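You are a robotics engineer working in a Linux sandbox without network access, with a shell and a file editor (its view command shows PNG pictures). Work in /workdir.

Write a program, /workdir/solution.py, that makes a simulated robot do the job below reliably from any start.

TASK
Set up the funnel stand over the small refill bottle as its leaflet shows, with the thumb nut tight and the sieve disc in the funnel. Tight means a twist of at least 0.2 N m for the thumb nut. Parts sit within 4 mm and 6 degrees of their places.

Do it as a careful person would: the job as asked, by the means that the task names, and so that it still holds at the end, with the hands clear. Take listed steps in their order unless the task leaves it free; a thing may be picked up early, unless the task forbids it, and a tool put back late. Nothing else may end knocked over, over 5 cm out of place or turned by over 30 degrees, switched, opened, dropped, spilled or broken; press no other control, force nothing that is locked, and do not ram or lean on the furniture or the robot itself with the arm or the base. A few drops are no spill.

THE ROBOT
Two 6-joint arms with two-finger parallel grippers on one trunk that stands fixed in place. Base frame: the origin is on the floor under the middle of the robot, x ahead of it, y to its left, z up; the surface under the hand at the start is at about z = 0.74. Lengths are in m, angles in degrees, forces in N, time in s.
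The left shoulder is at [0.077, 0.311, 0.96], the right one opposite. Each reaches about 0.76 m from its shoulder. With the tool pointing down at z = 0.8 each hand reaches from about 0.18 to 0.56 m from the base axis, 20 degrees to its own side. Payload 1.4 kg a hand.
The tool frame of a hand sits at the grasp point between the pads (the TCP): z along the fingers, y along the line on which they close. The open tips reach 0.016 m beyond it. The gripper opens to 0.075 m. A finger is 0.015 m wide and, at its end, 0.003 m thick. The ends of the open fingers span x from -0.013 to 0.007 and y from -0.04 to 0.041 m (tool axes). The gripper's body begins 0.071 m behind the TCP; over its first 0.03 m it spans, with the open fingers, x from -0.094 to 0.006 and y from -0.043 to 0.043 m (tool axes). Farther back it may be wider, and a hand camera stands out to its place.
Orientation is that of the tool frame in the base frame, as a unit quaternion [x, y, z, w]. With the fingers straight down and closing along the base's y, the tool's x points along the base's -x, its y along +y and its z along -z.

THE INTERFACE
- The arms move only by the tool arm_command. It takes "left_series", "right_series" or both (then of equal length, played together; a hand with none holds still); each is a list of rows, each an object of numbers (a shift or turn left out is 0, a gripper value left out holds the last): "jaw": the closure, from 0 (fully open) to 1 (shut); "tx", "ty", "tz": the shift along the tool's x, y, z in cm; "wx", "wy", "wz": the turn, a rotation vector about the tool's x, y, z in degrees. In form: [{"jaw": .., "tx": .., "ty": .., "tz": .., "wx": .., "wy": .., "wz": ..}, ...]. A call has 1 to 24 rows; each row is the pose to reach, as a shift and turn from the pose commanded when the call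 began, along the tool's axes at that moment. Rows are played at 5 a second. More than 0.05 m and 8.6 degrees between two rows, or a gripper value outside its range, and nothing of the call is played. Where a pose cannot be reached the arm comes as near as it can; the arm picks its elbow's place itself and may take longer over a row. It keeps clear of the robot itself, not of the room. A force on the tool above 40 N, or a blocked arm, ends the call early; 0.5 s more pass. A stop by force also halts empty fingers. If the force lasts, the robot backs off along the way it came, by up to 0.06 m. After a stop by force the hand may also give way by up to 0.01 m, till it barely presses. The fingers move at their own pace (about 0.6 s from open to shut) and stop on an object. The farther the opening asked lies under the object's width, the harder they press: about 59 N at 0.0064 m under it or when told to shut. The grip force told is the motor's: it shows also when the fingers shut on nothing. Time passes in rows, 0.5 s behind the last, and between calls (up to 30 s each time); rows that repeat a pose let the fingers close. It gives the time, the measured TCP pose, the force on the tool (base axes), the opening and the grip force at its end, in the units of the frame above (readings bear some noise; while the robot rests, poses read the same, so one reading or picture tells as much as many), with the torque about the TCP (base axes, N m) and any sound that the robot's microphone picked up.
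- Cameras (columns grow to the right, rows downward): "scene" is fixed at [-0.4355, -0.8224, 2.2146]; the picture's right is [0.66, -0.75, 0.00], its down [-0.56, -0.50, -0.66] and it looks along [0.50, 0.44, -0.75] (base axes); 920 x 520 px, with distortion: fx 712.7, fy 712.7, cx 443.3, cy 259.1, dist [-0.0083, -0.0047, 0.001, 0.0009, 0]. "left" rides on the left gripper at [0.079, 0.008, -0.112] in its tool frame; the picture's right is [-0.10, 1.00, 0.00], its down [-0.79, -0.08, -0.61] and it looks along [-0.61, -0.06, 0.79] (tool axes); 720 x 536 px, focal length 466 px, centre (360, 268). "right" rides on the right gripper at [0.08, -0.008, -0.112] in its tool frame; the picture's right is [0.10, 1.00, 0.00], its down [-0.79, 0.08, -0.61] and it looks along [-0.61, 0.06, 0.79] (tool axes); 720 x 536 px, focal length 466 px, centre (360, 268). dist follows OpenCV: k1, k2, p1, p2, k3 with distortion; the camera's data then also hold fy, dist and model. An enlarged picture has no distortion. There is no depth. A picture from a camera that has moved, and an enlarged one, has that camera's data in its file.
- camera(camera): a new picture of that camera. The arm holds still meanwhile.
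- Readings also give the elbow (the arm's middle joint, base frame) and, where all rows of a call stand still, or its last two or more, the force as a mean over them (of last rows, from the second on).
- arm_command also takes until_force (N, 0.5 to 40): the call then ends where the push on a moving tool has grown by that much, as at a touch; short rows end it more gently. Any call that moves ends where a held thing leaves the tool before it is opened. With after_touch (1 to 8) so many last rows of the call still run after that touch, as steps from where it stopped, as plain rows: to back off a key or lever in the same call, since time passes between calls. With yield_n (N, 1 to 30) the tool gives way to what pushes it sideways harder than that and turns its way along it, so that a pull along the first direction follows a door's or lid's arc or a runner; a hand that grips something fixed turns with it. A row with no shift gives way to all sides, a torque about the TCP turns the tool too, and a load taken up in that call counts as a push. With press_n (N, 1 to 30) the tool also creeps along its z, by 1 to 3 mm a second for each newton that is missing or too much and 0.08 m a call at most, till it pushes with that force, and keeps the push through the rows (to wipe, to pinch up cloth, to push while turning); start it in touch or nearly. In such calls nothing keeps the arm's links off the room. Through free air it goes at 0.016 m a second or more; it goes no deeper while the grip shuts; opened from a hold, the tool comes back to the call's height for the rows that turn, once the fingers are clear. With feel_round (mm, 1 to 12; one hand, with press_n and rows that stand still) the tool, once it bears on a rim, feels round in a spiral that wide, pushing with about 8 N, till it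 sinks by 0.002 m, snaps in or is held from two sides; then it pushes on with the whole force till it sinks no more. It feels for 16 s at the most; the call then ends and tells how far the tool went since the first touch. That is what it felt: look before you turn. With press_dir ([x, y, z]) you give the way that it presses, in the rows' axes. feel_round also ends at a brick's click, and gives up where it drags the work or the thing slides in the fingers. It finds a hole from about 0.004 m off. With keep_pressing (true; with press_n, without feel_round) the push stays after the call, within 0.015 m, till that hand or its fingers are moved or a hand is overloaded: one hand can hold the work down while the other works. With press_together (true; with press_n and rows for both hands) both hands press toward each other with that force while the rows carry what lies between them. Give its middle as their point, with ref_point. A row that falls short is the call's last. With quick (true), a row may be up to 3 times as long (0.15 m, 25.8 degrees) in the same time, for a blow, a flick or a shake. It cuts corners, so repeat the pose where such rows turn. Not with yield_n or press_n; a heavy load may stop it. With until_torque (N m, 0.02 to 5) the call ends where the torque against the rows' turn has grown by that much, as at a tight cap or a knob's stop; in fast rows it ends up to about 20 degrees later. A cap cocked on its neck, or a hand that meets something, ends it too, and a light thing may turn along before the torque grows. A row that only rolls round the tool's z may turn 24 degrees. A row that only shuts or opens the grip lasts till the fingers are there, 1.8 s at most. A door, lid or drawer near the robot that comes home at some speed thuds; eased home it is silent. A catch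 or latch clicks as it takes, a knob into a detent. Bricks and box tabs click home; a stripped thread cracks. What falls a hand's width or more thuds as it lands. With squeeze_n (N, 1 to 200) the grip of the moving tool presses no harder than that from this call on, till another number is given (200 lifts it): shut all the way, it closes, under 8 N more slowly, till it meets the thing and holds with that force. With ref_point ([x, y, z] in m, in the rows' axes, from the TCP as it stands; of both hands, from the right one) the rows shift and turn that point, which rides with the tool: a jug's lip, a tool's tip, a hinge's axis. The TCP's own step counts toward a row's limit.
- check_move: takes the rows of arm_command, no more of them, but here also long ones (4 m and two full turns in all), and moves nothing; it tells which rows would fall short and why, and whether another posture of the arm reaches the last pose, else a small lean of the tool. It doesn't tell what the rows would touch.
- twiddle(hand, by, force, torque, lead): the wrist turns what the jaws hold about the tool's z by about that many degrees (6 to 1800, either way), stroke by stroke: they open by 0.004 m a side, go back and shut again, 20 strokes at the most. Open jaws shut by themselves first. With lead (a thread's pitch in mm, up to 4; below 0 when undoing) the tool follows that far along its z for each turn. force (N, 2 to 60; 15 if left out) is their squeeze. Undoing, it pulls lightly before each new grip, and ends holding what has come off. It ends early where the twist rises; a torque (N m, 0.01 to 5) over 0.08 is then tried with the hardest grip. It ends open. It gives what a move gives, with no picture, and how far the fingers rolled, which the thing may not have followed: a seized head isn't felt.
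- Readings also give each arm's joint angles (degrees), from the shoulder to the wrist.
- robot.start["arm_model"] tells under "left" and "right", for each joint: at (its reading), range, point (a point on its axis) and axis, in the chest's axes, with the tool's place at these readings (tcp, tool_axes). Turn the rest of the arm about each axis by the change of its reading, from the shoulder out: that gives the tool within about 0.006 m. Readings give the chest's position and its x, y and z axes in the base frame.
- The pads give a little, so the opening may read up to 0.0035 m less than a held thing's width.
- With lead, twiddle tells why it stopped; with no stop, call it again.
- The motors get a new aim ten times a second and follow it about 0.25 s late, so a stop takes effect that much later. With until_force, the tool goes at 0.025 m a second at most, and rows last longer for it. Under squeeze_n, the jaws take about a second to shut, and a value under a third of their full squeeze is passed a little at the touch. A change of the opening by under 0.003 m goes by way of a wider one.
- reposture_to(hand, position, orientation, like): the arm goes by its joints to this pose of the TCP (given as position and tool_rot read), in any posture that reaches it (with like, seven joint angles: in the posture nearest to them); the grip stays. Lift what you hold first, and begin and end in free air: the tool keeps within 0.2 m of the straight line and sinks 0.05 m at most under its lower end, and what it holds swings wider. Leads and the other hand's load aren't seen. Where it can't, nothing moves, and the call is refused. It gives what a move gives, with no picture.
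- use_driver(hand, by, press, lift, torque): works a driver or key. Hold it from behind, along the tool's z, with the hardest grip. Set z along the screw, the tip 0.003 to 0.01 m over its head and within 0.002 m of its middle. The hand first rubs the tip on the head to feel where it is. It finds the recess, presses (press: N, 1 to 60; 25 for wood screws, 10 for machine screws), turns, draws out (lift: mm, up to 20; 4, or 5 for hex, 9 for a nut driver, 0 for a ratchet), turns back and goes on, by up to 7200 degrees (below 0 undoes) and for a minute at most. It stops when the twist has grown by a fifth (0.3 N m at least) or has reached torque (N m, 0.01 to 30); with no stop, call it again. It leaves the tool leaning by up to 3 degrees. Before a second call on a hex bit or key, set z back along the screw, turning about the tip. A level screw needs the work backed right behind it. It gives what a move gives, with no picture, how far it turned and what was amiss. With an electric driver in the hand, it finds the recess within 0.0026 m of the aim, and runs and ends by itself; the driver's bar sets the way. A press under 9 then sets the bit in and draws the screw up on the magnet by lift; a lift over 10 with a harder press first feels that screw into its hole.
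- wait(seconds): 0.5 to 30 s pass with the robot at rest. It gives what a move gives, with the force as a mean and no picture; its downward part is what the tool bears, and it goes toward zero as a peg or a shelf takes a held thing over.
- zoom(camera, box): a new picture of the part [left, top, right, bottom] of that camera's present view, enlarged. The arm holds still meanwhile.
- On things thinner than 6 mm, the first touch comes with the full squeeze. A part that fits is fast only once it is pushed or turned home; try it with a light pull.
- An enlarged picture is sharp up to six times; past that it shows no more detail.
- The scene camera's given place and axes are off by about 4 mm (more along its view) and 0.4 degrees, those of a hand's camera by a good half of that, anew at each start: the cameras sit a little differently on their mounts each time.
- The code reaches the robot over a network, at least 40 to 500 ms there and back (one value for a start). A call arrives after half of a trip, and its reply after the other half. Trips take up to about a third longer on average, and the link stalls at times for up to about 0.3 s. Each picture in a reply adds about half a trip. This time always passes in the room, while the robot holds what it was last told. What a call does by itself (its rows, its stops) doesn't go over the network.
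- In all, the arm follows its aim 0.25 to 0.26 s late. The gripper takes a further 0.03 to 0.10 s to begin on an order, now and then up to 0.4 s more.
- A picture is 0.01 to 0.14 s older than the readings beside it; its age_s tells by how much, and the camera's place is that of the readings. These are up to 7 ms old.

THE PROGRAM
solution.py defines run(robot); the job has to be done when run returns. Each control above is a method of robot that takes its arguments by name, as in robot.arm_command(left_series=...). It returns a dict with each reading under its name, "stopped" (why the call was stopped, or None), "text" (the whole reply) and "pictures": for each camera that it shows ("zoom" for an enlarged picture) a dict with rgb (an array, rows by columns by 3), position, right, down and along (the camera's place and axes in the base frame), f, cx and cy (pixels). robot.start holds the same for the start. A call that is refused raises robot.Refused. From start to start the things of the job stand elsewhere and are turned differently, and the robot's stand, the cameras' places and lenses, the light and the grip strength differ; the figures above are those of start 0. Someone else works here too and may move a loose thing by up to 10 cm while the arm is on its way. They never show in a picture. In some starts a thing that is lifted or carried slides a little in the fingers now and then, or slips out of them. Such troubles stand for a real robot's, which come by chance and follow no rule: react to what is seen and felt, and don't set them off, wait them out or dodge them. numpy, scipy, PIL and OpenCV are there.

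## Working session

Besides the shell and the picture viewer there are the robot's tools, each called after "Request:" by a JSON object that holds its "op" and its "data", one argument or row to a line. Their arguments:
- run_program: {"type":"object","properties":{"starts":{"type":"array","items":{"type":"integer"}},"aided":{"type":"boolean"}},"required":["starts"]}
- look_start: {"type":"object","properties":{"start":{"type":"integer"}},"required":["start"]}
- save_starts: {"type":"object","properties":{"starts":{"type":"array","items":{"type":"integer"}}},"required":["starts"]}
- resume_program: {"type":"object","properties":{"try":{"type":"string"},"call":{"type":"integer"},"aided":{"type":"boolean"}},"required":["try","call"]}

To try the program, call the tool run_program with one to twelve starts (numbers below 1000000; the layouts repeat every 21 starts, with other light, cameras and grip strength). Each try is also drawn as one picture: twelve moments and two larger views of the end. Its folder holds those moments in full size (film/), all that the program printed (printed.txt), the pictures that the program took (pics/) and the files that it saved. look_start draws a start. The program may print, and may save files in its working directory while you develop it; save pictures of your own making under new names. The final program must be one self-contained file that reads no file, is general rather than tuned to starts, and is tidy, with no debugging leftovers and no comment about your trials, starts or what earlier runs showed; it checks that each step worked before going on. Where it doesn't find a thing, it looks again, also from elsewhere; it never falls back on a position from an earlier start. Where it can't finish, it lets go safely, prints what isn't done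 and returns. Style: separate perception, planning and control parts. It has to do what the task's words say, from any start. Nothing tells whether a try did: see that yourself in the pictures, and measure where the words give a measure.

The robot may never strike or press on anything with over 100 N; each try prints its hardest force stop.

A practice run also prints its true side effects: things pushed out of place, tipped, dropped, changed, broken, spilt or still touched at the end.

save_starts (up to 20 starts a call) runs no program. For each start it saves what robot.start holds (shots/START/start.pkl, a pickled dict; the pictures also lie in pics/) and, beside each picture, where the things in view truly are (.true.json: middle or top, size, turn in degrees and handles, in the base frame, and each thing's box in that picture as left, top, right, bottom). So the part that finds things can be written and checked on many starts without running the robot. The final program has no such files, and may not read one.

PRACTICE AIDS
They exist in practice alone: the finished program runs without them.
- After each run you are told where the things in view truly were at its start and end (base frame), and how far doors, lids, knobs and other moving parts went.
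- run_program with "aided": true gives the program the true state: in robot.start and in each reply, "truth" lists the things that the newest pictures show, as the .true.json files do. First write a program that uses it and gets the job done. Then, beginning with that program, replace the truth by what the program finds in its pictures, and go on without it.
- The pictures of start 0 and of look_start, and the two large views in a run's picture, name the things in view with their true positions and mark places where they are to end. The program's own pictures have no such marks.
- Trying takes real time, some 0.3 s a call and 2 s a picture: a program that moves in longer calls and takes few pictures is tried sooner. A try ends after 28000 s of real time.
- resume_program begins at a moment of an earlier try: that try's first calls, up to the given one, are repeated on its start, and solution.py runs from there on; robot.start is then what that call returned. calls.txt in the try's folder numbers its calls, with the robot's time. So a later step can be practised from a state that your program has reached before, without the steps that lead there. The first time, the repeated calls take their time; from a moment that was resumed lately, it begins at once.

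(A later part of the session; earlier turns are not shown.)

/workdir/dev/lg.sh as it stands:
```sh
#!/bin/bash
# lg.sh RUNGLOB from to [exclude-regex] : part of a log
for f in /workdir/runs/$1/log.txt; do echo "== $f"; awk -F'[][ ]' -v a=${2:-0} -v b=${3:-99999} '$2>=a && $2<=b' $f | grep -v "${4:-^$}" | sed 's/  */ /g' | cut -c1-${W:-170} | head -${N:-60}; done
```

Request:
{"op": "run_program", "data": {
  "starts": [2,6,16,15,5,0,12,3,19,1,7,9],
  "aided": true
}}

```text
start 2: the program ran to its end; ended at 1297 s after 690 calls; force stops 0; side effects: none; picture: runs/032_start2/film.png
truly, at the start (base frame, m): drip cup middle [0.393, -0.144, 0.749], turned -53.0 degrees; small refill bottle middle [0.349, -0.263, 0.802], turned 73.0 degrees; square post middle [0.53, 0.082, 0.849], turned -70.0 degrees; ring arm middle [0.324, 0.032, 0.746], turned 125.0 degrees; small orange funnel middle [0.535, 0.296, 0.779], turned -61.0 degrees; sieve disc middle [0.542, -0.33, 0.755], turned -127.0 degrees; thumb nut middle [0.372, 0.227, 0.747], turned 24.0 degrees; funnel holder middle [0.513, 0.129, 0.78], turned -70.0 degrees; funnel stand base middle [0.52, -0.1, 0.774], turned -90.0 degrees
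truly, at the end (base frame, m): drip cup middle [0.521, -0.136, 0.767], turned -112.0 degrees; small refill bottle middle [0.521, -0.136, 0.823], turned 147.0 degrees; square post middle [0.52, -0.041, 0.853], turned -90.0 degrees; ring arm middle [0.519, -0.099, 0.926], turned -91.0 degrees; small orange funnel middle [0.518, -0.135, 0.909], turned -132.0 degrees; sieve disc middle [0.518, -0.134, 0.949], turned -53.0 degrees; thumb nut middle [0.52, -0.041, 0.94], turned -136.0 degrees
[585] Setback: the funnel cannot be put there as it is held.
[690] The funnel stand is set up.
calls 690 time 1297 cpu 107

start 6: the program ran to its end; ended at 1369 s after 673 calls; force stops 2, the hardest at 40 N; side effects: none; picture: runs/032_start6/film.png
truly, at the start (base frame, m): drip cup middle [0.477, -0.298, 0.749], turned 65.0 degrees; small refill bottle middle [0.367, -0.161, 0.802], turned 109.0 degrees; square post middle [0.67, 0.131, 0.849], turned -53.0 degrees; ring arm middle [0.487, 0.244, 0.746], turned 105.0 degrees; small orange funnel middle [0.45, 0.288, 0.791], turned 28.0 degrees; sieve disc middle [0.63, -0.248, 0.755], turned -23.0 degrees; thumb nut middle [0.506, 0.101, 0.747], turned 28.0 degrees
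truly, at the end (base frame, m): drip cup middle [0.569, -0.085, 0.767], turned 155.0 degrees; small refill bottle middle [0.57, -0.085, 0.823], turned 19.0 degrees; square post middle [0.57, 0.009, 0.853], turned 0.0 degrees; ring arm middle [0.57, -0.049, 0.926], turned -90.0 degrees; small orange funnel middle [0.571, -0.086, 0.909], turned -124.0 degrees; sieve disc middle [0.572, -0.087, 0.949], turned 7.0 degrees; thumb nut middle [0.57, 0.009, 0.94], turned -47.0 degrees
[328] Setback: the right arm did not get through (it fell short).
[509] Setback: the thumb nut is no longer in the fingers.
[673] The funnel stand is set up.
calls 673 time 1368 cpu 109

start 16: the program ran to its end; ended at 1072 s after 550 calls; force stops 0; side effects: none; picture: runs/032_start16/film.png
truly, at the start (base frame, m): drip cup middle [0.517, -0.199, 0.749], turned 113.0 degrees; small refill bottle middle [0.526, -0.052, 0.802], turned 111.0 degrees; square post middle [0.49, 0.365, 0.849], turned -119.0 degrees; ring arm middle [0.364, 0.289, 0.746], turned 110.0 degrees; small orange funnel middle [0.368, 0.218, 0.779], turned -51.0 degrees; sieve disc middle [0.393, -0.116, 0.755], turned 172.0 degrees; thumb nut middle [0.364, 0.127, 0.747], turned -66.0 degrees; funnel stand base middle [0.52, 0.1, 0.774], turned -90.0 degrees; funnel holder middle [0.514, 0.409, 0.78], turned -119.0 degrees
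truly, at the end (base frame, m): drip cup middle [0.52, 0.066, 0.767], turned -157.0 degrees; small refill bottle middle [0.519, 0.066, 0.823], turned 157.0 degrees; square post middle [0.52, 0.159, 0.853], turned 180.0 degrees; ring arm middle [0.521, 0.101, 0.926], turned -89.0 degrees; small orange funnel middle [0.521, 0.063, 0.909], turned -52.0 degrees; sieve disc middle [0.521, 0.061, 0.949], turned -143.0 degrees; thumb nut middle [0.52, 0.159, 0.94], turned -41.0 degrees; funnel holder middle [0.514, 0.409, 0.78], turned -119.0 degrees
[194] Setback: the ring arm is not where it was.
[203] Setback: the ring arm cannot be put there as it is held.
[550] The funnel stand is set up.
calls 550 time 1072 cpu 119

start 15: the program ran to its end; ended at 1179 s after 624 calls; force stops 0; side effects: none; picture: runs/032_start15/film.png
truly, at the start (base frame, m): drip cup middle [0.374, 0.019, 0.749], turned -87.0 degrees; small refill bottle middle [0.49, -0.277, 0.802], turned 39.0 degrees; square post middle [0.56, 0.16, 0.849], turned -90.0 degrees; ring arm middle [0.421, 0.236, 0.746], turned 87.0 degrees; small orange funnel middle [0.484, 0.263, 0.779], turned 8.0 degrees; sieve disc middle [0.39, -0.199, 0.755], turned -17.0 degrees; thumb nut middle [0.506, 0.088, 0.747], turned 147.0 degrees; funnel holder middle [0.56, 0.21, 0.78], turned -90.0 degrees; funnel stand base middle [0.52, -0.05, 0.774], turned -90.0 degrees
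truly, at the end (base frame, m): drip cup middle [0.519, -0.085, 0.767], turned -150.0 degrees; small refill bottle middle [0.519, -0.084, 0.823], turned 99.0 degrees; square post middle [0.52, 0.009, 0.853], turned -90.0 degrees; ring arm middle [0.519, -0.049, 0.926], turned -91.0 degrees; small orange funnel middle [0.518, -0.085, 0.909], turned -128.0 degrees; sieve disc middle [0.517, -0.085, 0.949], turned -77.0 degrees; thumb nut middle [0.52, 0.009, 0.94], turned 122.0 degrees
[624] The funnel stand is set up.
calls 624 time 1178 cpu 110

start 5: the program ran to its end; ended at 1063 s after 555 calls; force stops 0; side effects: none; picture: runs/032_start5/film.png
truly, at the start (base frame, m): drip cup middle [0.413, -0.241, 0.749], turned -73.0 degrees; small refill bottle middle [0.327, -0.138, 0.802], turned -178.0 degrees; square post middle [0.593, 0.15, 0.849], turned -71.0 degrees; ring arm middle [0.35, 0.149, 0.746], turned -104.0 degrees; small orange funnel middle [0.637, -0.127, 0.779], turned 148.0 degrees; sieve disc middle [0.523, -0.405, 0.755], turned 180.0 degrees; thumb nut middle [0.379, -0.008, 0.747], turned 145.0 degrees; funnel stand base middle [0.52, -0.1, 0.774], turned -90.0 degrees
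truly, at the end (base frame, m): drip cup middle [0.52, -0.136, 0.767], turned -16.0 degrees; small refill bottle middle [0.52, -0.135, 0.823], turned 113.0 degrees; square post middle [0.52, -0.041, 0.853], turned -90.0 degrees; ring arm middle [0.52, -0.099, 0.926], turned -90.0 degrees; small orange funnel middle [0.52, -0.137, 0.909], turned 149.0 degrees; sieve disc middle [0.521, -0.138, 0.949], turned -73.0 degrees; thumb nut middle [0.52, -0.041, 0.94], turned -176.0 degrees
[507] Setback: the sieve disc is not where it was.
[555] The funnel stand is set up.
calls 555 time 1063 cpu 87

start 0: the program ran to its end; ended at 1172 s after 568 calls; force stops 0; side effects: none; picture: runs/032_start0/film.png
truly, at the start (base frame, m): drip cup middle [0.567, -0.464, 0.749], turned -38.0 degrees; small refill bottle middle [0.524, -0.285, 0.802], turned 33.0 degrees; square post middle [0.573, 0.097, 0.849], turned -66.0 degrees; ring arm middle [0.319, 0.047, 0.746], turned -179.0 degrees; small orange funnel middle [0.433, 0.21, 0.779], turned -97.0 degrees; sieve disc middle [0.292, -0.236, 0.755], turned -166.0 degrees; thumb nut middle [0.37, 0.231, 0.747], turned -61.0 degrees
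truly, at the end (base frame, m): drip cup middle [0.521, -0.135, 0.767], turned 22.0 degrees; small refill bottle middle [0.521, -0.134, 0.823], turned 63.0 degrees; square post middle [0.52, -0.041, 0.853], turned -90.0 degrees; ring arm middle [0.52, -0.099, 0.926], turned -90.0 degrees; small orange funnel middle [0.521, -0.135, 0.909], turned -171.0 degrees; sieve disc middle [0.521, -0.135, 0.949], turned 119.0 degrees; thumb nut middle [0.52, -0.041, 0.94], turned -115.0 degrees
[568] The funnel stand is set up.
calls 568 time 1172 cpu 102

start 12: the program ran to its end; ended at 1125 s after 574 calls; force stops 0; side effects: none; picture: runs/032_start12/film.png
truly, at the start (base frame, m): drip cup middle [0.331, -0.043, 0.749], turned -94.0 degrees; small refill bottle middle [0.382, -0.134, 0.802], turned 110.0 degrees; square post middle [0.49, 0.173, 0.849], turned -109.0 degrees; ring arm middle [0.302, 0.132, 0.746], turned 78.0 degrees; small orange funnel middle [0.568, 0.218, 0.779], turned -42.0 degrees; sieve disc middle [0.522, -0.286, 0.755], turned -36.0 degrees; thumb nut middle [0.693, 0.159, 0.747], turned -124.0 degrees; funnel stand base middle [0.52, -0.1, 0.774], turned -90.0 degrees; funnel holder middle [0.506, 0.22, 0.78], turned -109.0 degrees; funnel stand leaflet middle [0.747, -0.155, 0.873], turned -79.0 degrees
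truly, at the end (base frame, m): drip cup middle [0.52, -0.135, 0.767], turned -78.0 degrees; small refill bottle middle [0.52, -0.136, 0.823], turned 51.0 degrees; square post middle [0.52, -0.041, 0.853], turned -90.0 degrees; ring arm middle [0.521, -0.099, 0.926], turned -89.0 degrees; small orange funnel middle [0.522, -0.136, 0.909], turned -43.0 degrees; sieve disc middle [0.521, -0.136, 0.949], turned 24.0 degrees; thumb nut middle [0.52, -0.041, 0.94], turned 161.0 degrees; funnel holder middle [0.504, 0.221, 0.78], turned -109.0 degrees
[574] The funnel stand is set up.
calls 574 time 1124 cpu 106

start 3: the program ran to its end; ended at 1219 s after 577 calls; force stops 0; side effects: none; picture: runs/032_start3/film.png
truly, at the start (base frame, m): drip cup middle [0.403, -0.156, 0.749], turned 159.0 degrees; small refill bottle middle [0.427, -0.366, 0.802], turned 73.0 degrees; square post middle [0.628, 0.014, 0.849], turned -93.0 degrees; ring arm middle [0.496, 0.077, 0.746], turned 79.0 degrees; small orange funnel middle [0.518, 0.21, 0.779], turned -115.0 degrees; sieve disc middle [0.508, -0.342, 0.755], turned 70.0 degrees; thumb nut middle [0.591, -0.379, 0.747], turned -56.0 degrees
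truly, at the end (base frame, m): drip cup middle [0.569, -0.235, 0.767], turned 85.0 degrees; small refill bottle middle [0.569, -0.235, 0.823], turned 148.0 degrees; square post middle [0.57, -0.14, 0.853], turned -90.0 degrees; ring arm middle [0.569, -0.199, 0.926], turned -91.0 degrees; small orange funnel middle [0.569, -0.235, 0.91], turned -143.0 degrees; sieve disc middle [0.508, -0.342, 0.755], turned 70.0 degrees; thumb nut middle [0.57, -0.141, 0.94], turned -36.0 degrees; funnel stand base middle [0.57, -0.2, 0.774], turned -90.0 degrees; funnel stand leaflet middle [0.832, -0.284, 0.873], turned -91.0 degrees; funnel holder middle [0.628, 0.062, 0.78], turned -94.0 degrees
[543] Setback: the funnel is not where it was.
[576] Setback: there is no way to take the sieve disc.
[577] CAPPED
calls 577 time 1218 cpu 210

start 19: the program ran to its end; ended at 1079 s after 553 calls; force stops 0; side effects: none; picture: runs/032_start19/film.png
truly, at the start (base frame, m): drip cup middle [0.406, 0.113, 0.749], turned -76.0 degrees; small refill bottle middle [0.364, -0.181, 0.802], turned -175.0 degrees; square post middle [0.539, 0.119, 0.849], turned -107.0 degrees; ring arm middle [0.285, 0.169, 0.746], turned 127.0 degrees; small orange funnel middle [0.391, 0.249, 0.779], turned -50.0 degrees; sieve disc middle [0.527, -0.363, 0.755], turned 111.0 degrees; thumb nut middle [0.234, -0.074, 0.747], turned -88.0 degrees; funnel holder middle [0.553, 0.167, 0.78], turned -107.0 degrees; funnel stand base middle [0.47, -0.05, 0.774], turned -90.0 degrees
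truly, at the end (base frame, m): drip cup middle [0.471, -0.085, 0.767], turned -179.0 degrees; small refill bottle middle [0.472, -0.084, 0.823], turned -113.0 degrees; square post middle [0.47, 0.009, 0.853], turned -90.0 degrees; ring arm middle [0.47, -0.049, 0.926], turned -90.0 degrees; small orange funnel middle [0.47, -0.087, 0.909], turned -140.0 degrees; sieve disc middle [0.47, -0.088, 0.949], turned -175.0 degrees; thumb nut middle [0.47, 0.009, 0.94], turned 166.0 degrees
[553] The funnel stand is set up.
calls 553 time 1079 cpu 98

start 1: the program ran to its end; ended at 1374 s after 508 calls; force stops 0; side effects: none; picture: runs/032_start1/film.png
truly, at the start (base frame, m): drip cup middle [0.292, 0.0, 0.749], turned 112.0 degrees; small refill bottle middle [0.27, -0.125, 0.802], turned 117.0 degrees; square post middle [0.512, 0.251, 0.849], turned -83.0 degrees; ring arm middle [0.294, 0.173, 0.746], turned -111.0 degrees; small orange funnel middle [0.364, 0.249, 0.779], turned 73.0 degrees; sieve disc middle [0.406, -0.206, 0.755], turned -53.0 degrees; thumb nut middle [0.597, 0.166, 0.747], turned -99.0 degrees; funnel stand base middle [0.47, 0.0, 0.774], turned -90.0 degrees; funnel holder middle [0.506, 0.3, 0.78], turned -83.0 degrees
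truly, at the end (base frame, m): drip cup middle [0.471, -0.035, 0.767], turned -173.0 degrees; small refill bottle middle [0.471, -0.034, 0.823], turned 41.0 degrees; square post middle [0.47, 0.06, 0.853], turned -91.0 degrees; ring arm middle [0.469, 0.002, 0.927], turned -91.0 degrees; small orange funnel middle [0.457, 0.226, 0.765], turned 76.0 degrees; sieve disc middle [0.406, -0.206, 0.755], turned -53.0 degrees; thumb nut middle [0.47, 0.06, 0.94], turned -52.0 degrees; funnel holder middle [0.505, 0.3, 0.78], turned -83.0 degrees; funnel stand base middle [0.47, 0.0, 0.774], turned -90.0 degrees
[151] Setback: the funnel is not where it was.
[237] Setback: the thumb nut is no longer in the fingers.
[508] CAPPED
calls 508 time 1374 cpu 174

start 7: the program ran to its end; ended at 1199 s after 566 calls; force stops 0; side effects: none; picture: runs/032_start7/film.png
truly, at the start (base frame, m): drip cup middle [0.312, -0.021, 0.749], turned -117.0 degrees; small refill bottle middle [0.349, -0.147, 0.802], turned 163.0 degrees; square post middle [0.553, 0.151, 0.849], turned -69.0 degrees; ring arm middle [0.306, 0.188, 0.746], turned 78.0 degrees; small orange funnel middle [0.575, -0.043, 0.779], turned -15.0 degrees; sieve disc middle [0.49, -0.375, 0.755], turned 71.0 degrees; thumb nut middle [0.346, -0.245, 0.747], turned 113.0 degrees; funnel stand base middle [0.47, -0.05, 0.774], turned -90.0 degrees; funnel holder middle [0.535, 0.197, 0.78], turned -69.0 degrees
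truly, at the end (base frame, m): drip cup middle [0.469, -0.085, 0.767], turned -42.0 degrees; small refill bottle middle [0.469, -0.085, 0.823], turned -152.0 degrees; square post middle [0.47, 0.009, 0.853], turned -90.0 degrees; ring arm middle [0.47, -0.049, 0.926], turned -89.0 degrees; small orange funnel middle [0.47, -0.086, 0.909], turned -15.0 degrees; sieve disc middle [0.47, -0.086, 0.949], turned 176.0 degrees; thumb nut middle [0.47, 0.009, 0.94], turned 159.0 degrees; funnel holder middle [0.535, 0.197, 0.78], turned -69.0 degrees
[566] The funnel stand is set up.
calls 566 time 1199 cpu 102

start 9: the program ran to its end; ended at 1058 s after 519 calls; force stops 0; side effects: none; picture: runs/032_start9/film.png
truly, at the start (base frame, m): drip cup middle [0.35, -0.338, 0.749], turned -128.0 degrees; small refill bottle middle [0.509, -0.589, 0.802], turned 44.0 degrees; square post middle [0.484, 0.104, 0.849], turned -110.0 degrees; ring arm middle [0.269, 0.025, 0.746], turned 43.0 degrees; small orange funnel middle [0.525, 0.038, 0.779], turned 87.0 degrees; sieve disc middle [0.508, -0.437, 0.755], turned 2.0 degrees; thumb nut middle [0.332, -0.086, 0.747], turned -23.0 degrees; funnel stand base middle [0.47, -0.15, 0.774], turned -90.0 degrees; funnel holder middle [0.501, 0.151, 0.78], turned -110.0 degrees; funnel stand leaflet middle [0.695, -0.254, 0.873], turned -92.0 degrees
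truly, at the end (base frame, m): drip cup middle [0.47, -0.184, 0.767], turned -53.0 degrees; small refill bottle middle [0.471, -0.184, 0.823], turned 148.0 degrees; square post middle [0.47, -0.091, 0.853], turned -90.0 degrees; ring arm middle [0.47, -0.149, 0.926], turned -90.0 degrees; small orange funnel middle [0.47, -0.186, 0.909], turned 41.0 degrees; sieve disc middle [0.47, -0.187, 0.949], turned 62.0 degrees; thumb nut middle [0.47, -0.091, 0.94], turned -6.0 degrees; funnel stand base middle [0.47, -0.15, 0.774], turned -90.0 degrees; funnel holder middle [0.499, 0.152, 0.78], turned -111.0 degrees
[169] Setback: the ring arm is not where it was.
[519] The funnel stand is set up.
calls 519 time 1058 cpu 97
```

```bash
cd /workdir && N=70 dev/lg.sh 032_start3 500 600 'carry\|base '
```

```text
== /workdir/runs/032_start3/log.txt
[500 1015s] tighten True 2 axis [ 568.9 -140.3 938.7] hand [ 0.3 0.5 -0. ] grip [ 1.9 -0.5 0.2] M 0.52 w 25.8 N 0.94 -38.0 A -93.0 0 P -92.0
[500 1015s] screwed True
[508 1026s] right 0.82/0.20 0.74/1.00 [-0.1 -0.1 6.1 0.8 -1. 0. ] d65
[508 1026s] left 0.71/0.28 0.77/1.00 [-0.3 0.5 4.1 -0.4 -0.1 -0. ] d66
[508 1026s] scene 0.79/0.47 0.71/0.89 [ 0.2 0.3 0.4 0.2 -0.1 -0. ] d67
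[508 1026s] gauge thumb nut [-0.1 -0.1 2.8 0. -0.3 0. ] sd 1.6 T:[0.57, -0.14, 0.94] y-37.0 t0
[508 1026s] MOVE cpu 92
[513 1042s] right 0.82/0.65 0.84/0.79 [-0.1 0.6 0.9 0.9 0.5 -1. ] d68
[513 1042s] gauge ring arm [-0.1 0.5 0.8 0.7 0.4 -1.1] sd 2.5 T:[0.568, -0.198, 0.927] y-92.0 t0
[513 1042s] ring [ 0.5 0.1 0.8 0.4 -0.7 -1.1] T:[0.568, -0.198, 0.927] y-92.0 t0 T:[0.57, -0.14, 0.853] y-91.0 t0
[513 1042s] MOVE cpu 92
[513 1042s] TAKE funnel left 1 lean -23 cost 5.3 -> (array([ 0.4, -0.2, 0.8]), 103)
[517 1085s] examine funnel 0.91/1.00 0.88/1.00 ('at', [514.0, 210.0, 819.0], 'tilt', 180, 'd', [-3.8, -0.9, 1.1, -0.0, 0.3, 0.0]) T:[0.518, 0.21, 0.779] y-115.0 t180 d69
[519 1086s] examine funnel 0.90/1.00 0.90/1.00 ('at', [515.0, 212.0, 819.0], 'tilt', 180, 'd', [0.8, 1.9, -0.2, 0.2, 0.1, 0.0]) T:[0.518, 0.21, 0.779] y-115.0 t180 d70
[522 1092s] grip w 56.3 miss [-0.2 0.3 0.5] shift [-0.9 1.2 -1.6 0.4 0.1 -0.5]
[524 1093s] load ['0.88/0.86', '0.49/0.89', '0.68/0.94', '0.66/0.94', '0.48/1.00', '0.46/1.00'] [ 0.3 -1. -0.2 -0.1 0. -0. ] w 56.3 d71
[529 1103s] load ['0.89/0.86', '0.88/0.86', '0.48/0.88'] [-0.6 -0.3 0.5 0.1 0. 0. ] w 56.3 d72
[534 1109s] descended [-1.2 1. 0.6 -0.1 0. 0. ] lead [ 6. 0.9 0.5 -0.2 0.3 0.6]
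[535 1112s] insert True
[539 1116s] examine funnel 0.55/1.00 0.51/1.00 ('at', [369.0, -225.0, 780.0], 'tilt', 103, 'd', [-1.0, -3.0, -5.9, 0.4, 1.0, -4.4]) T:[0.37, -0.234, 0.759] y134.0 t68 d73
[539 1116s] MOVE cpu 149
[539 1116s] TAKE funnel right 0 lean -28 cost 2.0 -> ring arm
[543 1162s] examine funnel 0.85/0.75 0.85/0.75 ('at', [373.0, -200.0, 745.0], 'tilt', 69, 'd', [3.8, 25.0, -34.7, -34.3, 2.7, 0.4]) T:[0.37, -0.234, 0.759] y134.0 t68 d74
[543 1162s] PRINT Setback: the funnel is not where it was.
[543 1162s] MOVE cpu 205
[543 1162s] TAKE funnel right 0 lean -16 cost 0.9 -> ring arm
[545 1165s] examine funnel 0.78/0.91 0.78/0.92 ('at', [373.0, -199.0, 745.0], 'tilt', 69, 'd', [0.4, 0.9, -0.6, -0.3, 0.0, -0.0]) T:[0.37, -0.234, 0.759] y134.0 t68 d75
[547 1167s] examine funnel 0.75/0.94 0.76/0.94 ('at', [373.0, -199.0, 745.0], 'tilt', 69, 'd', [-0.0, 0.1, -0.1, 0.1, 0.0, 0.0]) T:[0.37, -0.234, 0.759] y134.0 t68 d76
[551 1173s] grip w 56.6 miss [ 0.1 -0.4 -0.1] shift [-0.6 -0.2 -0. -0. -0. 0.3]
[553 1174s] load ['0.78/0.85', '0.78/0.85', '0.68/0.91'] [ 0.7 0.1 -2.4 -0. -0.1 0. ] w 56.6 d77
[558 1190s] load ['0.80/0.87'] [ 0.6 0.1 0.1 0.1 -0.2 -0.2] w 56.6 d78
[560 1190s] right 0.76/0.07 0.80/0.86 [ 0. -3. -3.4 -0.3 -0.1 -0. ] d79
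[560 1190s] left 0.60/0.74 0.76/0.58 [ 3.5 -1.3 -3.3 0.3 0.1 -0. ] d80
[560 1190s] scene 0.69/0.83 0.88/0.11 [ 1.6 -4.4 -1.5 -0.1 -0.1 0. ] d81
[560 1190s] gauge funnel [ 3.4 -2.7 -3.8 0.2 0.1 -0. ] sd 0.7 T:[0.572, -0.238, 0.988] y-143.0 t0
[568 1200s] descended [ 0.1 0. -1.1 0. 0.2 -0. ] lead [ 1.5 -0.8 1.9 -0.1 -0.2 -0.3]
[570 1206s] insert True
[576 1210s] right 0.74/0.56 0.78/0.84 [-0.6 0.1 0.6 -0.1 0.7 -0. ] d82
[576 1210s] left 0.64/0.48 0.72/0.84 [ 1.1 0.4 0.6 -0.2 -0.2 -0. ] d83
[576 1210s] scene 0.77/0.14 0.91/0.36 [ 0.6 0.2 0.2 -0.1 0.6 -0. ] d84
[576 1210s] gauge funnel [ 0.8 0.1 0.3 -0.1 0.3 0. ] sd 0.6 T:[0.569, -0.235, 0.91] y-143.0 t0
[576 1210s] MOVE cpu 208
[576 1210s] PRINT Setback: there is no way to take the sieve disc.
[576 1210s] MOVE cpu 210
[577 1218s] PRINT CAPPED
[577 1218s] cwd /workdir/runs/032_start3
```

```bash
cd /workdir && grep -n "TAKE\|PRINT\|MOVE cpu\|MOVED" runs/032_start1/log.txt | cut -c1-170
```

```text
1:[0 0s] MOVE cpu 1
28:[51 207s] MOVE cpu 51
29:[51 207s] TAKE drip cup left 0 lean 22 cost 0.0 -> base
46:[78 258s] MOVE cpu 56
47:[78 258s] TAKE bottle right 0 lean 22 cost 0.0 -> drip cup
67:[110 330s] MOVE cpu 61
68:[110 330s] TAKE post left 1 lean 30 cost 0.4 -> base
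91:[147 407s] MOVE cpu 64
92:[147 407s] TAKE funnel left 0 lean 23 cost 0.0 -> holder
93:[150 423s]    MOVED funnel [0.364, 0.249, 0.779] -> [0.457, 0.226, 0.765] tilt 81 yaw 73.0 76.0
95:[151 423s] PRINT Setback: the funnel is not where it was.
96:[151 423s] MOVE cpu 66
115:[187 553s] MOVE cpu 77
116:[187 553s] TAKE ring arm right 0 lean 38 cost 0.4 -> post
139:[223 639s] MOVE cpu 81
140:[223 639s] TAKE thumb nut left 0 lean 22 cost 0.0 -> post
146:[237 676s] PRINT Setback: the thumb nut is no longer in the fingers.
147:[237 676s] MOVE cpu 82
151:[244 698s] MOVE cpu 84
152:[244 698s] TAKE thumb nut left 1 lean 53 cost 7.8 -> (array([0.3, 0.3, 0.8]), 90)
162:[267 773s] MOVE cpu 116
163:[267 773s] TAKE thumb nut left 0 lean -23 cost 1.5 -> post
208:[442 1198s] MOVE cpu 122
216:[466 1258s] MOVE cpu 123
217:[466 1258s] TAKE thumb nut left 0 lean 22 cost 0.0 -> post
232:[501 1313s] MOVE cpu 125
236:[506 1332s] MOVE cpu 126
237:[506 1332s] TAKE funnel left 0 lean 28 cost 2.1 -> (array([ 0.3, -0.2,  0.7]), 69)
238:[508 1374s] PRINT CAPPED
```

```bash
cd /workdir && N=70 W=200 dev/lg.sh 032_start6 285 345 'base '
```

```text
== /workdir/runs/032_start6/log.txt
[285 640s] carry 20 [-3.2 -0.4 15.4 0. 0.3 -0. ] M 0.02 w 25.9 
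[286 645s] carry 20 [-3.4 0.6 15.6 0. 0.3 0. ] M 0.02 w 25.9 
[286 645s] insert False
[291 651s] load ['0.91/0.76'] [-0.2 0.2 -0.4 0.1 0. -0.1] w 25.9 d61
[293 651s] right 0.69/0.11 0.90/0.76 [-0.2 0.8 -0.3 -0.2 -0. -0. ] d62
[293 651s] left 0.69/0.23 0.84/0.44 [-0.1 0.1 -0.4 -0.1 0.5 0. ] d63
[293 651s] scene 0.00/0.00 0.76/0.24 [ 1.4 -0.2 0.2 -0.3 0.3 -0. ] d64
[293 651s] gauge thumb nut [-0.2 0.6 -0.3 -0.1 0.2 -0. ] sd 2.1 T:[0.57, 0.01, 0.977] y-2.0 t0
[298 658s] descended [ 0.7 -0. 0.6 -0. -0.3 0. ] lead [ 0.8 0.2 6.3 0.3 -0.8 0.1]
[299 661s] carry 10 [ 3.5 -0. 15.3 0.1 -0.9 -0. ] M -0.01 w 25.9 
[300 664s] carry 10 [ 3.7 -0.6 15.1 -0.1 -0.9 -0. ] M 0.02 w 25.9 
[301 669s] carry 20 [-1.8 -0.8 6.3 -0.1 1. -0. ] M 0.00 w 25.9 
[301 669s] insert True
[303 674s] load ['0.91/0.76'] [-0.6 -0.4 -0.3 -0.1 -1.5 0.1] w 25.9 d65
[303 674s] screw 45 -45
[304 677s] run_down False 45 axis [559.2 4.3 939. ] hand [14.7 3.7 23.9] grip [-2.9 -0.5 0.3] M 0.15 w 25.9 N 0.946 -46.0 A -90.0 5 P 0.0
[312 693s] run_down False 89 axis [561.6 4.5 940.3] hand [10.4 7.6 21.6] grip [-1.1 -0.5 -0.7] M 0.19 w 26.0 N 0.945 -135.0 A -90.0 5 P 0.0
[321 710s] run_down False 89 axis [563.4 5.1 941.5] hand [16.8 6.6 35.6] grip [-0. -0.6 1.8] M 0.12 w 25.8 N 0.945 137.0 A -90.0 5 P 0.0
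[323 712s] TEXT ['stops so far: 1, the hardest at 40 N', 'stopped in row 2 (right hand): the force on the tool passed its limit at 40 N (the readings are from after the stop); the commanded pose is no
[324 715s] TEXT ['stops so far: 1, the hardest at 40 N']
[325 716s] TEXT ['stops so far: 1, the hardest at 40 N']
[326 717s] TEXT ['stops so far: 1, the hardest at 40 N']
[327 719s] TEXT ['stops so far: 1, the hardest at 40 N']
[328 721s] TEXT ['stops so far: 1, the hardest at 40 N']
[328 721s] PRINT Setback: the right arm did not get through (it fell short).
[328 721s] MOVE cpu 91
[328 721s] TAKE thumb nut left 0 lean 45 cost 0.5 -> post
[329 727s] TEXT ['stops so far: 1, the hardest at 40 N']
[330 730s] TEXT ['stops so far: 1, the hardest at 40 N']
[331 736s] TEXT ['stops so far: 1, the hardest at 40 N']
[332 738s] TEXT ['stops so far: 1, the hardest at 40 N']
[333 738s] examine thumb nut 0.85/1.00 0.88/1.00 ('at', [563.0, 3.0, 938.0], 'tilt', 0, 'd', [2.8, -2.9, 5.9, -0.0, -0.1, 0.0]) T:[0.57, 0.009, 0.945] y136.0 t0 d66
[334 740s] TEXT ['stops so far: 1, the hardest at 40 N']
[335 740s] examine thumb nut 0.85/1.00 0.85/1.00 ('at', [562.0, 3.0, 938.0], 'tilt', 0, 'd', [-1.1, -0.2, -0.0, 0.1, -0.0, 0.0]) T:[0.57, 0.009, 0.945] y136.0 t0 d67
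[336 742s] TEXT ['stops so far: 1, the hardest at 40 N']
[337 743s] TEXT ['stops so far: 1, the hardest at 40 N']
[338 744s] TEXT ['stops so far: 1, the hardest at 40 N']
[339 745s] TEXT ['stops so far: 1, the hardest at 40 N']
[340 745s] screw 45 -50
[341 750s] TEXT ['stops so far: 1, the hardest at 40 N']
[341 750s] run_down False 50 axis [560.9 3.8 938.3] hand [16.4 0.5 35.9] grip [-0. 0.2 -0.6] M -0.03 w 25.2 N 0.945 87.0 A -90.0 4 P 0.0
[342 751s] TEXT ['stops so far: 1, the hardest at 40 N']
[343 752s] TEXT ['stops so far: 1, the hardest at 40 N']
[344 756s] TEXT ['stops so far: 1, the hardest at 40 N']
[345 757s] TEXT ['stops so far: 1, the hardest at 40 N']
```

```bash
cd /workdir && for r in 2 6 16 15 5 0 12 3 19 1 7 9; do echo "== $r"; grep " ring \[\| twist\|audit\|dropped" runs/032_start$r/log.txt | sed 's/  */ /g' | cut -c1-200; done
```

```text
== 2
[103 285s] dropped [0] of 3
[464 929s] ring [ 0.8 0.2 1.3 0.6 -0.7 -3.1] T:[0.516, -0.098, 0.927] y-94.0 t0 T:[0.52, -0.04, 0.853] y-91.0 t0
[479 948s] twist 5.3 [ 6.3 -1.4 0.3 -0.5 1.4 5.9] M -0.85 T:[0.521, -0.098, 0.927] y-89.0 t0 T:[0.52, -0.04, 0.853] y-87.0 t0 T:[0.521, -0.04, 0.939] y-135.0 t0
[517 1003s] ring [ 0.8 0.1 1.4 0.6 -0.6 -1.5] T:[0.518, -0.098, 0.927] y-92.0 t0 T:[0.52, -0.04, 0.853] y-91.0 t0
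[529 1020s] twist 3.7 [ 4.1 -1.3 0.2 -0.5 0.8 3.8] M -0.49 T:[0.521, -0.098, 0.927] y-89.0 t0 T:[0.52, -0.04, 0.853] y-88.0 t0 T:[0.52, -0.04, 0.939] y-135.0 t0
[567 1076s] ring [ 1. -0.4 1.4 0.8 -0.6 -0.4] T:[0.519, -0.099, 0.926] y-91.0 t0 T:[0.52, -0.041, 0.853] y-90.0 t0
[690 1297s] audit 3 [] [] ['0.88/0.51', '0.84/0.46', '0.00/0.00', '0.83/0.89', '0.85/0.91', '0.00/0.00', '0.74/0.50', '0.68/0.53', '0.71/0.14', '0.78/0.48', '0.71/0.48', '0.42/0.17', '0.84/0.82', '0.7
== 6
[542 1122s] ring [ 0.5 0.4 1.2 0.5 -0.8 -2.5] T:[0.567, -0.048, 0.927] y-93.0 t0 T:[0.57, 0.01, 0.853] y-1.0 t0
[556 1142s] twist 4.7 [10.6 -3. -0.6 -0.1 0.4 5.1] M -0.38 T:[0.572, -0.048, 0.926] y-88.0 t0 T:[0.57, 0.01, 0.853] y2.0 t0 T:[0.57, 0.01, 0.94] y-38.0 t0
[593 1210s] ring [ 0.5 0.3 1.3 0.4 -0.7 -0.7] T:[0.569, -0.048, 0.927] y-91.0 t0 T:[0.57, 0.01, 0.853] y-1.0 t0
[673 1368s] audit 3 [] [] ['0.80/0.52', '0.89/0.47', '0.75/0.52', '0.83/0.89', '0.86/0.91', '0.81/0.84', '0.74/0.54', '0.80/0.51', '0.69/0.57', '0.80/0.46', '0.83/0.43', '0.68/0.41', '0.83/0.84', '0.8
== 16
[426 879s] ring [-0.1 -1.1 1. -0.4 -0.4 -2.6] T:[0.518, 0.102, 0.927] y-92.0 t0 T:[0.52, 0.16, 0.853] y179.0 t0
[440 897s] twist 4.8 [8.9 1.5 0.4 0.5 0.5 5. ] M -0.34 T:[0.523, 0.102, 0.926] y-87.0 t0 T:[0.52, 0.16, 0.853] y-178.0 t0 T:[0.52, 0.16, 0.94] y-36.0 t0
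[477 952s] ring [ 0. -1.2 1. -0.3 -0.6 -0.7] T:[0.52, 0.102, 0.927] y-90.0 t0 T:[0.52, 0.16, 0.853] y179.0 t0
[550 1072s] audit 3 [] [] ['0.77/0.44', '0.82/0.50', '0.72/0.53', '0.82/0.91', '0.86/0.90', '0.50/0.84', '0.77/0.51', '0.75/0.52', '0.79/0.50', '0.65/0.44', '0.77/0.47', '0.59/0.45', '0.78/1.00', '0.8
== 15
[484 944s] ring [ 0.5 0.2 0.8 0.5 -0.6 -4. ] T:[0.515, -0.048, 0.927] y-95.0 t0 T:[0.52, 0.01, 0.853] y-91.0 t0
[499 964s] twist 6.2 [ 5.9 -1.2 0.2 -0.5 0.7 6.2] M -0.27 T:[0.521, -0.048, 0.927] y-89.0 t0 T:[0.52, 0.01, 0.853] y-88.0 t0 T:[0.52, 0.01, 0.94] y134.0 t0
[540 1021s] ring [ 0.5 0. 0.8 0.5 -0.6 -1. ] T:[0.518, -0.048, 0.927] y-92.0 t0 T:[0.52, 0.01, 0.853] y-91.0 t0
[624 1178s] audit 3 [] [] ['0.89/0.49', '0.93/0.49', '0.74/0.50', '0.83/0.91', '0.88/0.91', '0.70/0.62', '0.79/0.50', '0.79/0.50', '0.80/0.42', '0.79/0.49', '0.76/0.45', '0.70/0.47', '0.83/0.89', '0.7
== 5
[416 825s] ring [ 0.6 0.4 1.3 0.6 -0.7 -1.8] T:[0.518, -0.098, 0.927] y-92.0 t0 T:[0.52, -0.04, 0.853] y-91.0 t0
[429 842s] twist 4.0 [ 4.8 -1.3 0.3 -0.2 0.4 4.1] M -0.3 T:[0.522, -0.098, 0.927] y-88.0 t0 T:[0.52, -0.04, 0.853] y-88.0 t0 T:[0.52, -0.04, 0.94] y-174.0 t0
[468 897s] ring [ 0.4 0.4 1.2 0.4 -0.8 -1.1] T:[0.519, -0.098, 0.927] y-91.0 t0 T:[0.52, -0.04, 0.853] y-91.0 t0
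[555 1063s] audit 3 [] [] ['0.88/0.52', '0.83/0.50', '0.80/0.44', '0.85/0.89', '0.85/0.91', '0.60/0.77', '0.71/0.54', '0.77/0.51', '0.91/0.45', '0.79/0.46', '0.72/0.45', '0.74/0.56', '0.86/0.82', '0.8
== 0
[434 929s] ring [ 0.6 0.1 1.3 0.6 -0.8 -2. ] T:[0.518, -0.098, 0.927] y-93.0 t0 T:[0.52, -0.04, 0.853] y-91.0 t0
[449 951s] twist 4.2 [ 5.3 -0.7 -0.1 -0.2 0.5 4.3] M -0.33 T:[0.522, -0.098, 0.927] y-88.0 t1 T:[0.52, -0.04, 0.853] y-88.0 t0 T:[0.52, -0.04, 0.94] y-112.0 t0
[489 1012s] ring [ 0.6 -0.2 1.2 0.5 -0.8 -0.8] T:[0.519, -0.098, 0.927] y-91.0 t0 T:[0.52, -0.04, 0.853] y-91.0 t0
[568 1172s] audit 3 [] [] ['0.83/0.47', '0.88/0.51', '0.00/0.00', '0.85/0.88', '0.85/0.91', '0.00/0.00', '0.70/0.53', '0.70/0.53', '0.68/0.51', '0.72/0.47', '0.74/0.42', '0.70/0.21', '0.84/0.86', '0.8
== 12
[73 249s] audit 5 [] [] []
[435 908s] ring [ 0.8 -0. 1.2 0.5 -0.8 -1.7] T:[0.518, -0.098, 0.926] y-92.0 t0 T:[0.52, -0.04, 0.853] y-91.0 t0
[447 924s] twist 3.9 [ 4.6 0.1 0.2 -0.6 0.4 4.5] M -0.23 T:[0.523, -0.098, 0.927] y-87.0 t0 T:[0.52, -0.04, 0.853] y-88.0 t0 T:[0.52, -0.04, 0.94] y173.0 t0
[489 981s] ring [ 0.8 0. 1.4 0.5 -0.8 0.1] T:[0.52, -0.098, 0.927] y-90.0 t0 T:[0.52, -0.04, 0.853] y-91.0 t0
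[574 1124s] audit 3 [] [] ['0.82/0.55', '0.81/0.46', '0.77/0.57', '0.82/0.89', '0.83/0.91', '0.83/0.89', '0.78/0.52', '0.70/0.52', '0.70/0.14', '0.75/0.47', '0.70/0.42', '0.67/0.41', '0.82/0.83', '0.8
== 3
[460 964s] ring [ 0.5 0.3 0.8 0.6 -0.7 -3.7] T:[0.565, -0.198, 0.927] y-95.0 t0 T:[0.57, -0.14, 0.853] y-91.0 t0
[475 984s] twist 5.9 [11.4 -2.1 0.6 -0.2 0.7 6.3] M -0.27 T:[0.572, -0.198, 0.927] y-89.0 t0 T:[0.57, -0.14, 0.853] y-88.0 t0 T:[0.57, -0.14, 0.94] y-28.0 t0
[513 1042s] ring [ 0.5 0.1 0.8 0.4 -0.7 -1.1] T:[0.568, -0.198, 0.927] y-92.0 t0 T:[0.57, -0.14, 0.853] y-91.0 t0
== 19
[417 853s] ring [ 0.2 -0.4 0.7 0.4 -0.5 -2.6] T:[0.467, -0.048, 0.927] y-93.0 t0 T:[0.47, 0.01, 0.853] y-91.0 t0
[437 877s] twist 4.8 [ 6.7 -1.4 0.2 -0.2 0.5 5.3] M -0.42 T:[0.472, -0.048, 0.927] y-88.0 t0 T:[0.47, 0.01, 0.853] y-88.0 t0 T:[0.47, 0.01, 0.94] y175.0 t0
[476 942s] ring [ 0.3 -0.9 0.5 0.5 -0.4 0. ] T:[0.47, -0.049, 0.926] y-90.0 t0 T:[0.47, 0.01, 0.853] y-90.0 t0
[553 1079s] audit 3 [] [] ['0.93/0.54', '0.77/0.48', '0.51/0.43', '0.81/0.63', '0.82/0.91', '0.84/0.72', '0.91/0.47', '0.91/0.48', '0.54/0.03', '0.84/0.47', '0.69/0.43', '0.62/0.09', '0.83/0.78', '0.8
== 1
[96 303s] dropped [0] of 3
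[187 553s] audit 10 [] [] ['0.81/0.42', '0.93/0.13', '0.80/0.55', '0.00/0.00', '0.00/0.00', '0.86/0.55', '0.00/0.00', '0.85/0.28', '0.00/0.00', '0.00/0.00', '0.73/0.73', '0.00/0.00', '0.80/0.94', '0.0
[244 698s] audit 2 [] [] ['0.81/0.40', '0.85/0.51', '0.78/0.67', '0.88/0.67', '0.73/0.52', '0.82/0.57', '0.81/0.37', '0.75/0.60']
[447 1220s] ring [-0.1 -0.8 0.8 0.8 -0.8 -2.9] T:[0.467, 0.002, 0.927] y-93.0 t0 T:[0.47, 0.06, 0.853] y-91.0 t0
[463 1253s] twist 5.1 [ 3.7 0.4 0.2 -0.3 -0.4 5.6] M -0.45 T:[0.472, 0.002, 0.927] y-88.0 t0 T:[0.47, 0.06, 0.853] y-88.0 t0 T:[0.47, 0.06, 0.94] y-46.0 t0
[506 1332s] ring [-0.1 -0.9 0.8 0.7 -0.8 -0.9] T:[0.469, 0.002, 0.927] y-91.0 t0 T:[0.47, 0.06, 0.853] y-91.0 t0
== 7
[431 962s] ring [ 0.5 -0.1 0.4 0.3 -0.3 -2.4] T:[0.468, -0.048, 0.927] y-92.0 t0 T:[0.47, 0.01, 0.853] y-91.0 t0
[452 995s] twist 4.6 [ 3.1 -0.4 0.2 -0.1 -0.1 5. ] M -0.47 T:[0.472, -0.048, 0.927] y-88.0 t0 T:[0.47, 0.01, 0.853] y-88.0 t0 T:[0.47, 0.01, 0.94] y167.0 t0
[490 1055s] ring [ 0.5 -0.6 0.8 0.4 -0.3 -0.1] T:[0.47, -0.048, 0.926] y-90.0 t0 T:[0.47, 0.01, 0.853] y-91.0 t0
[566 1199s] audit 3 [] [] ['0.93/0.51', '0.86/0.50', '0.00/0.00', '0.75/0.65', '0.84/0.91', '0.00/0.00', '0.81/0.47', '0.90/0.52', '0.00/0.00', '0.84/0.46', '0.74/0.45', '0.00/0.00', '0.76/0.76', '0.8
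== 9
[178 433s] audit 2 [] [] ['0.79/0.56', '0.89/0.39', '0.90/0.65', '0.95/0.32', '0.75/0.43', '0.00/0.00']
[384 840s] ring [ 0.4 0.7 1.1 0.5 -0.7 -4.3] T:[0.465, -0.148, 0.927] y-95.0 t0 T:[0.47, -0.09, 0.853] y-91.0 t0
[400 860s] twist 6.5 [ 7.3 -1.3 0.6 -0.3 0.7 7. ] M -0.34 T:[0.472, -0.148, 0.927] y-88.0 t0 T:[0.47, -0.09, 0.853] y-88.0 t0 T:[0.47, -0.09, 0.94] y2.0 t0
[442 920s] ring [ 0.4 0.3 1.3 0.5 -0.7 -0.6] T:[0.469, -0.148, 0.927] y-91.0 t0 T:[0.47, -0.09, 0.853] y-91.0 t0
[519 1058s] audit 3 [] [] ['0.64/0.52', '0.83/0.50', '0.82/0.50', '0.83/0.88', '0.83/0.67', '0.88/0.69', '0.82/0.51', '0.88/0.49', '0.86/0.44', '0.76/0.49', '0.82/0.46', '0.79/0.12', '0.74/0.93', '0.8
```

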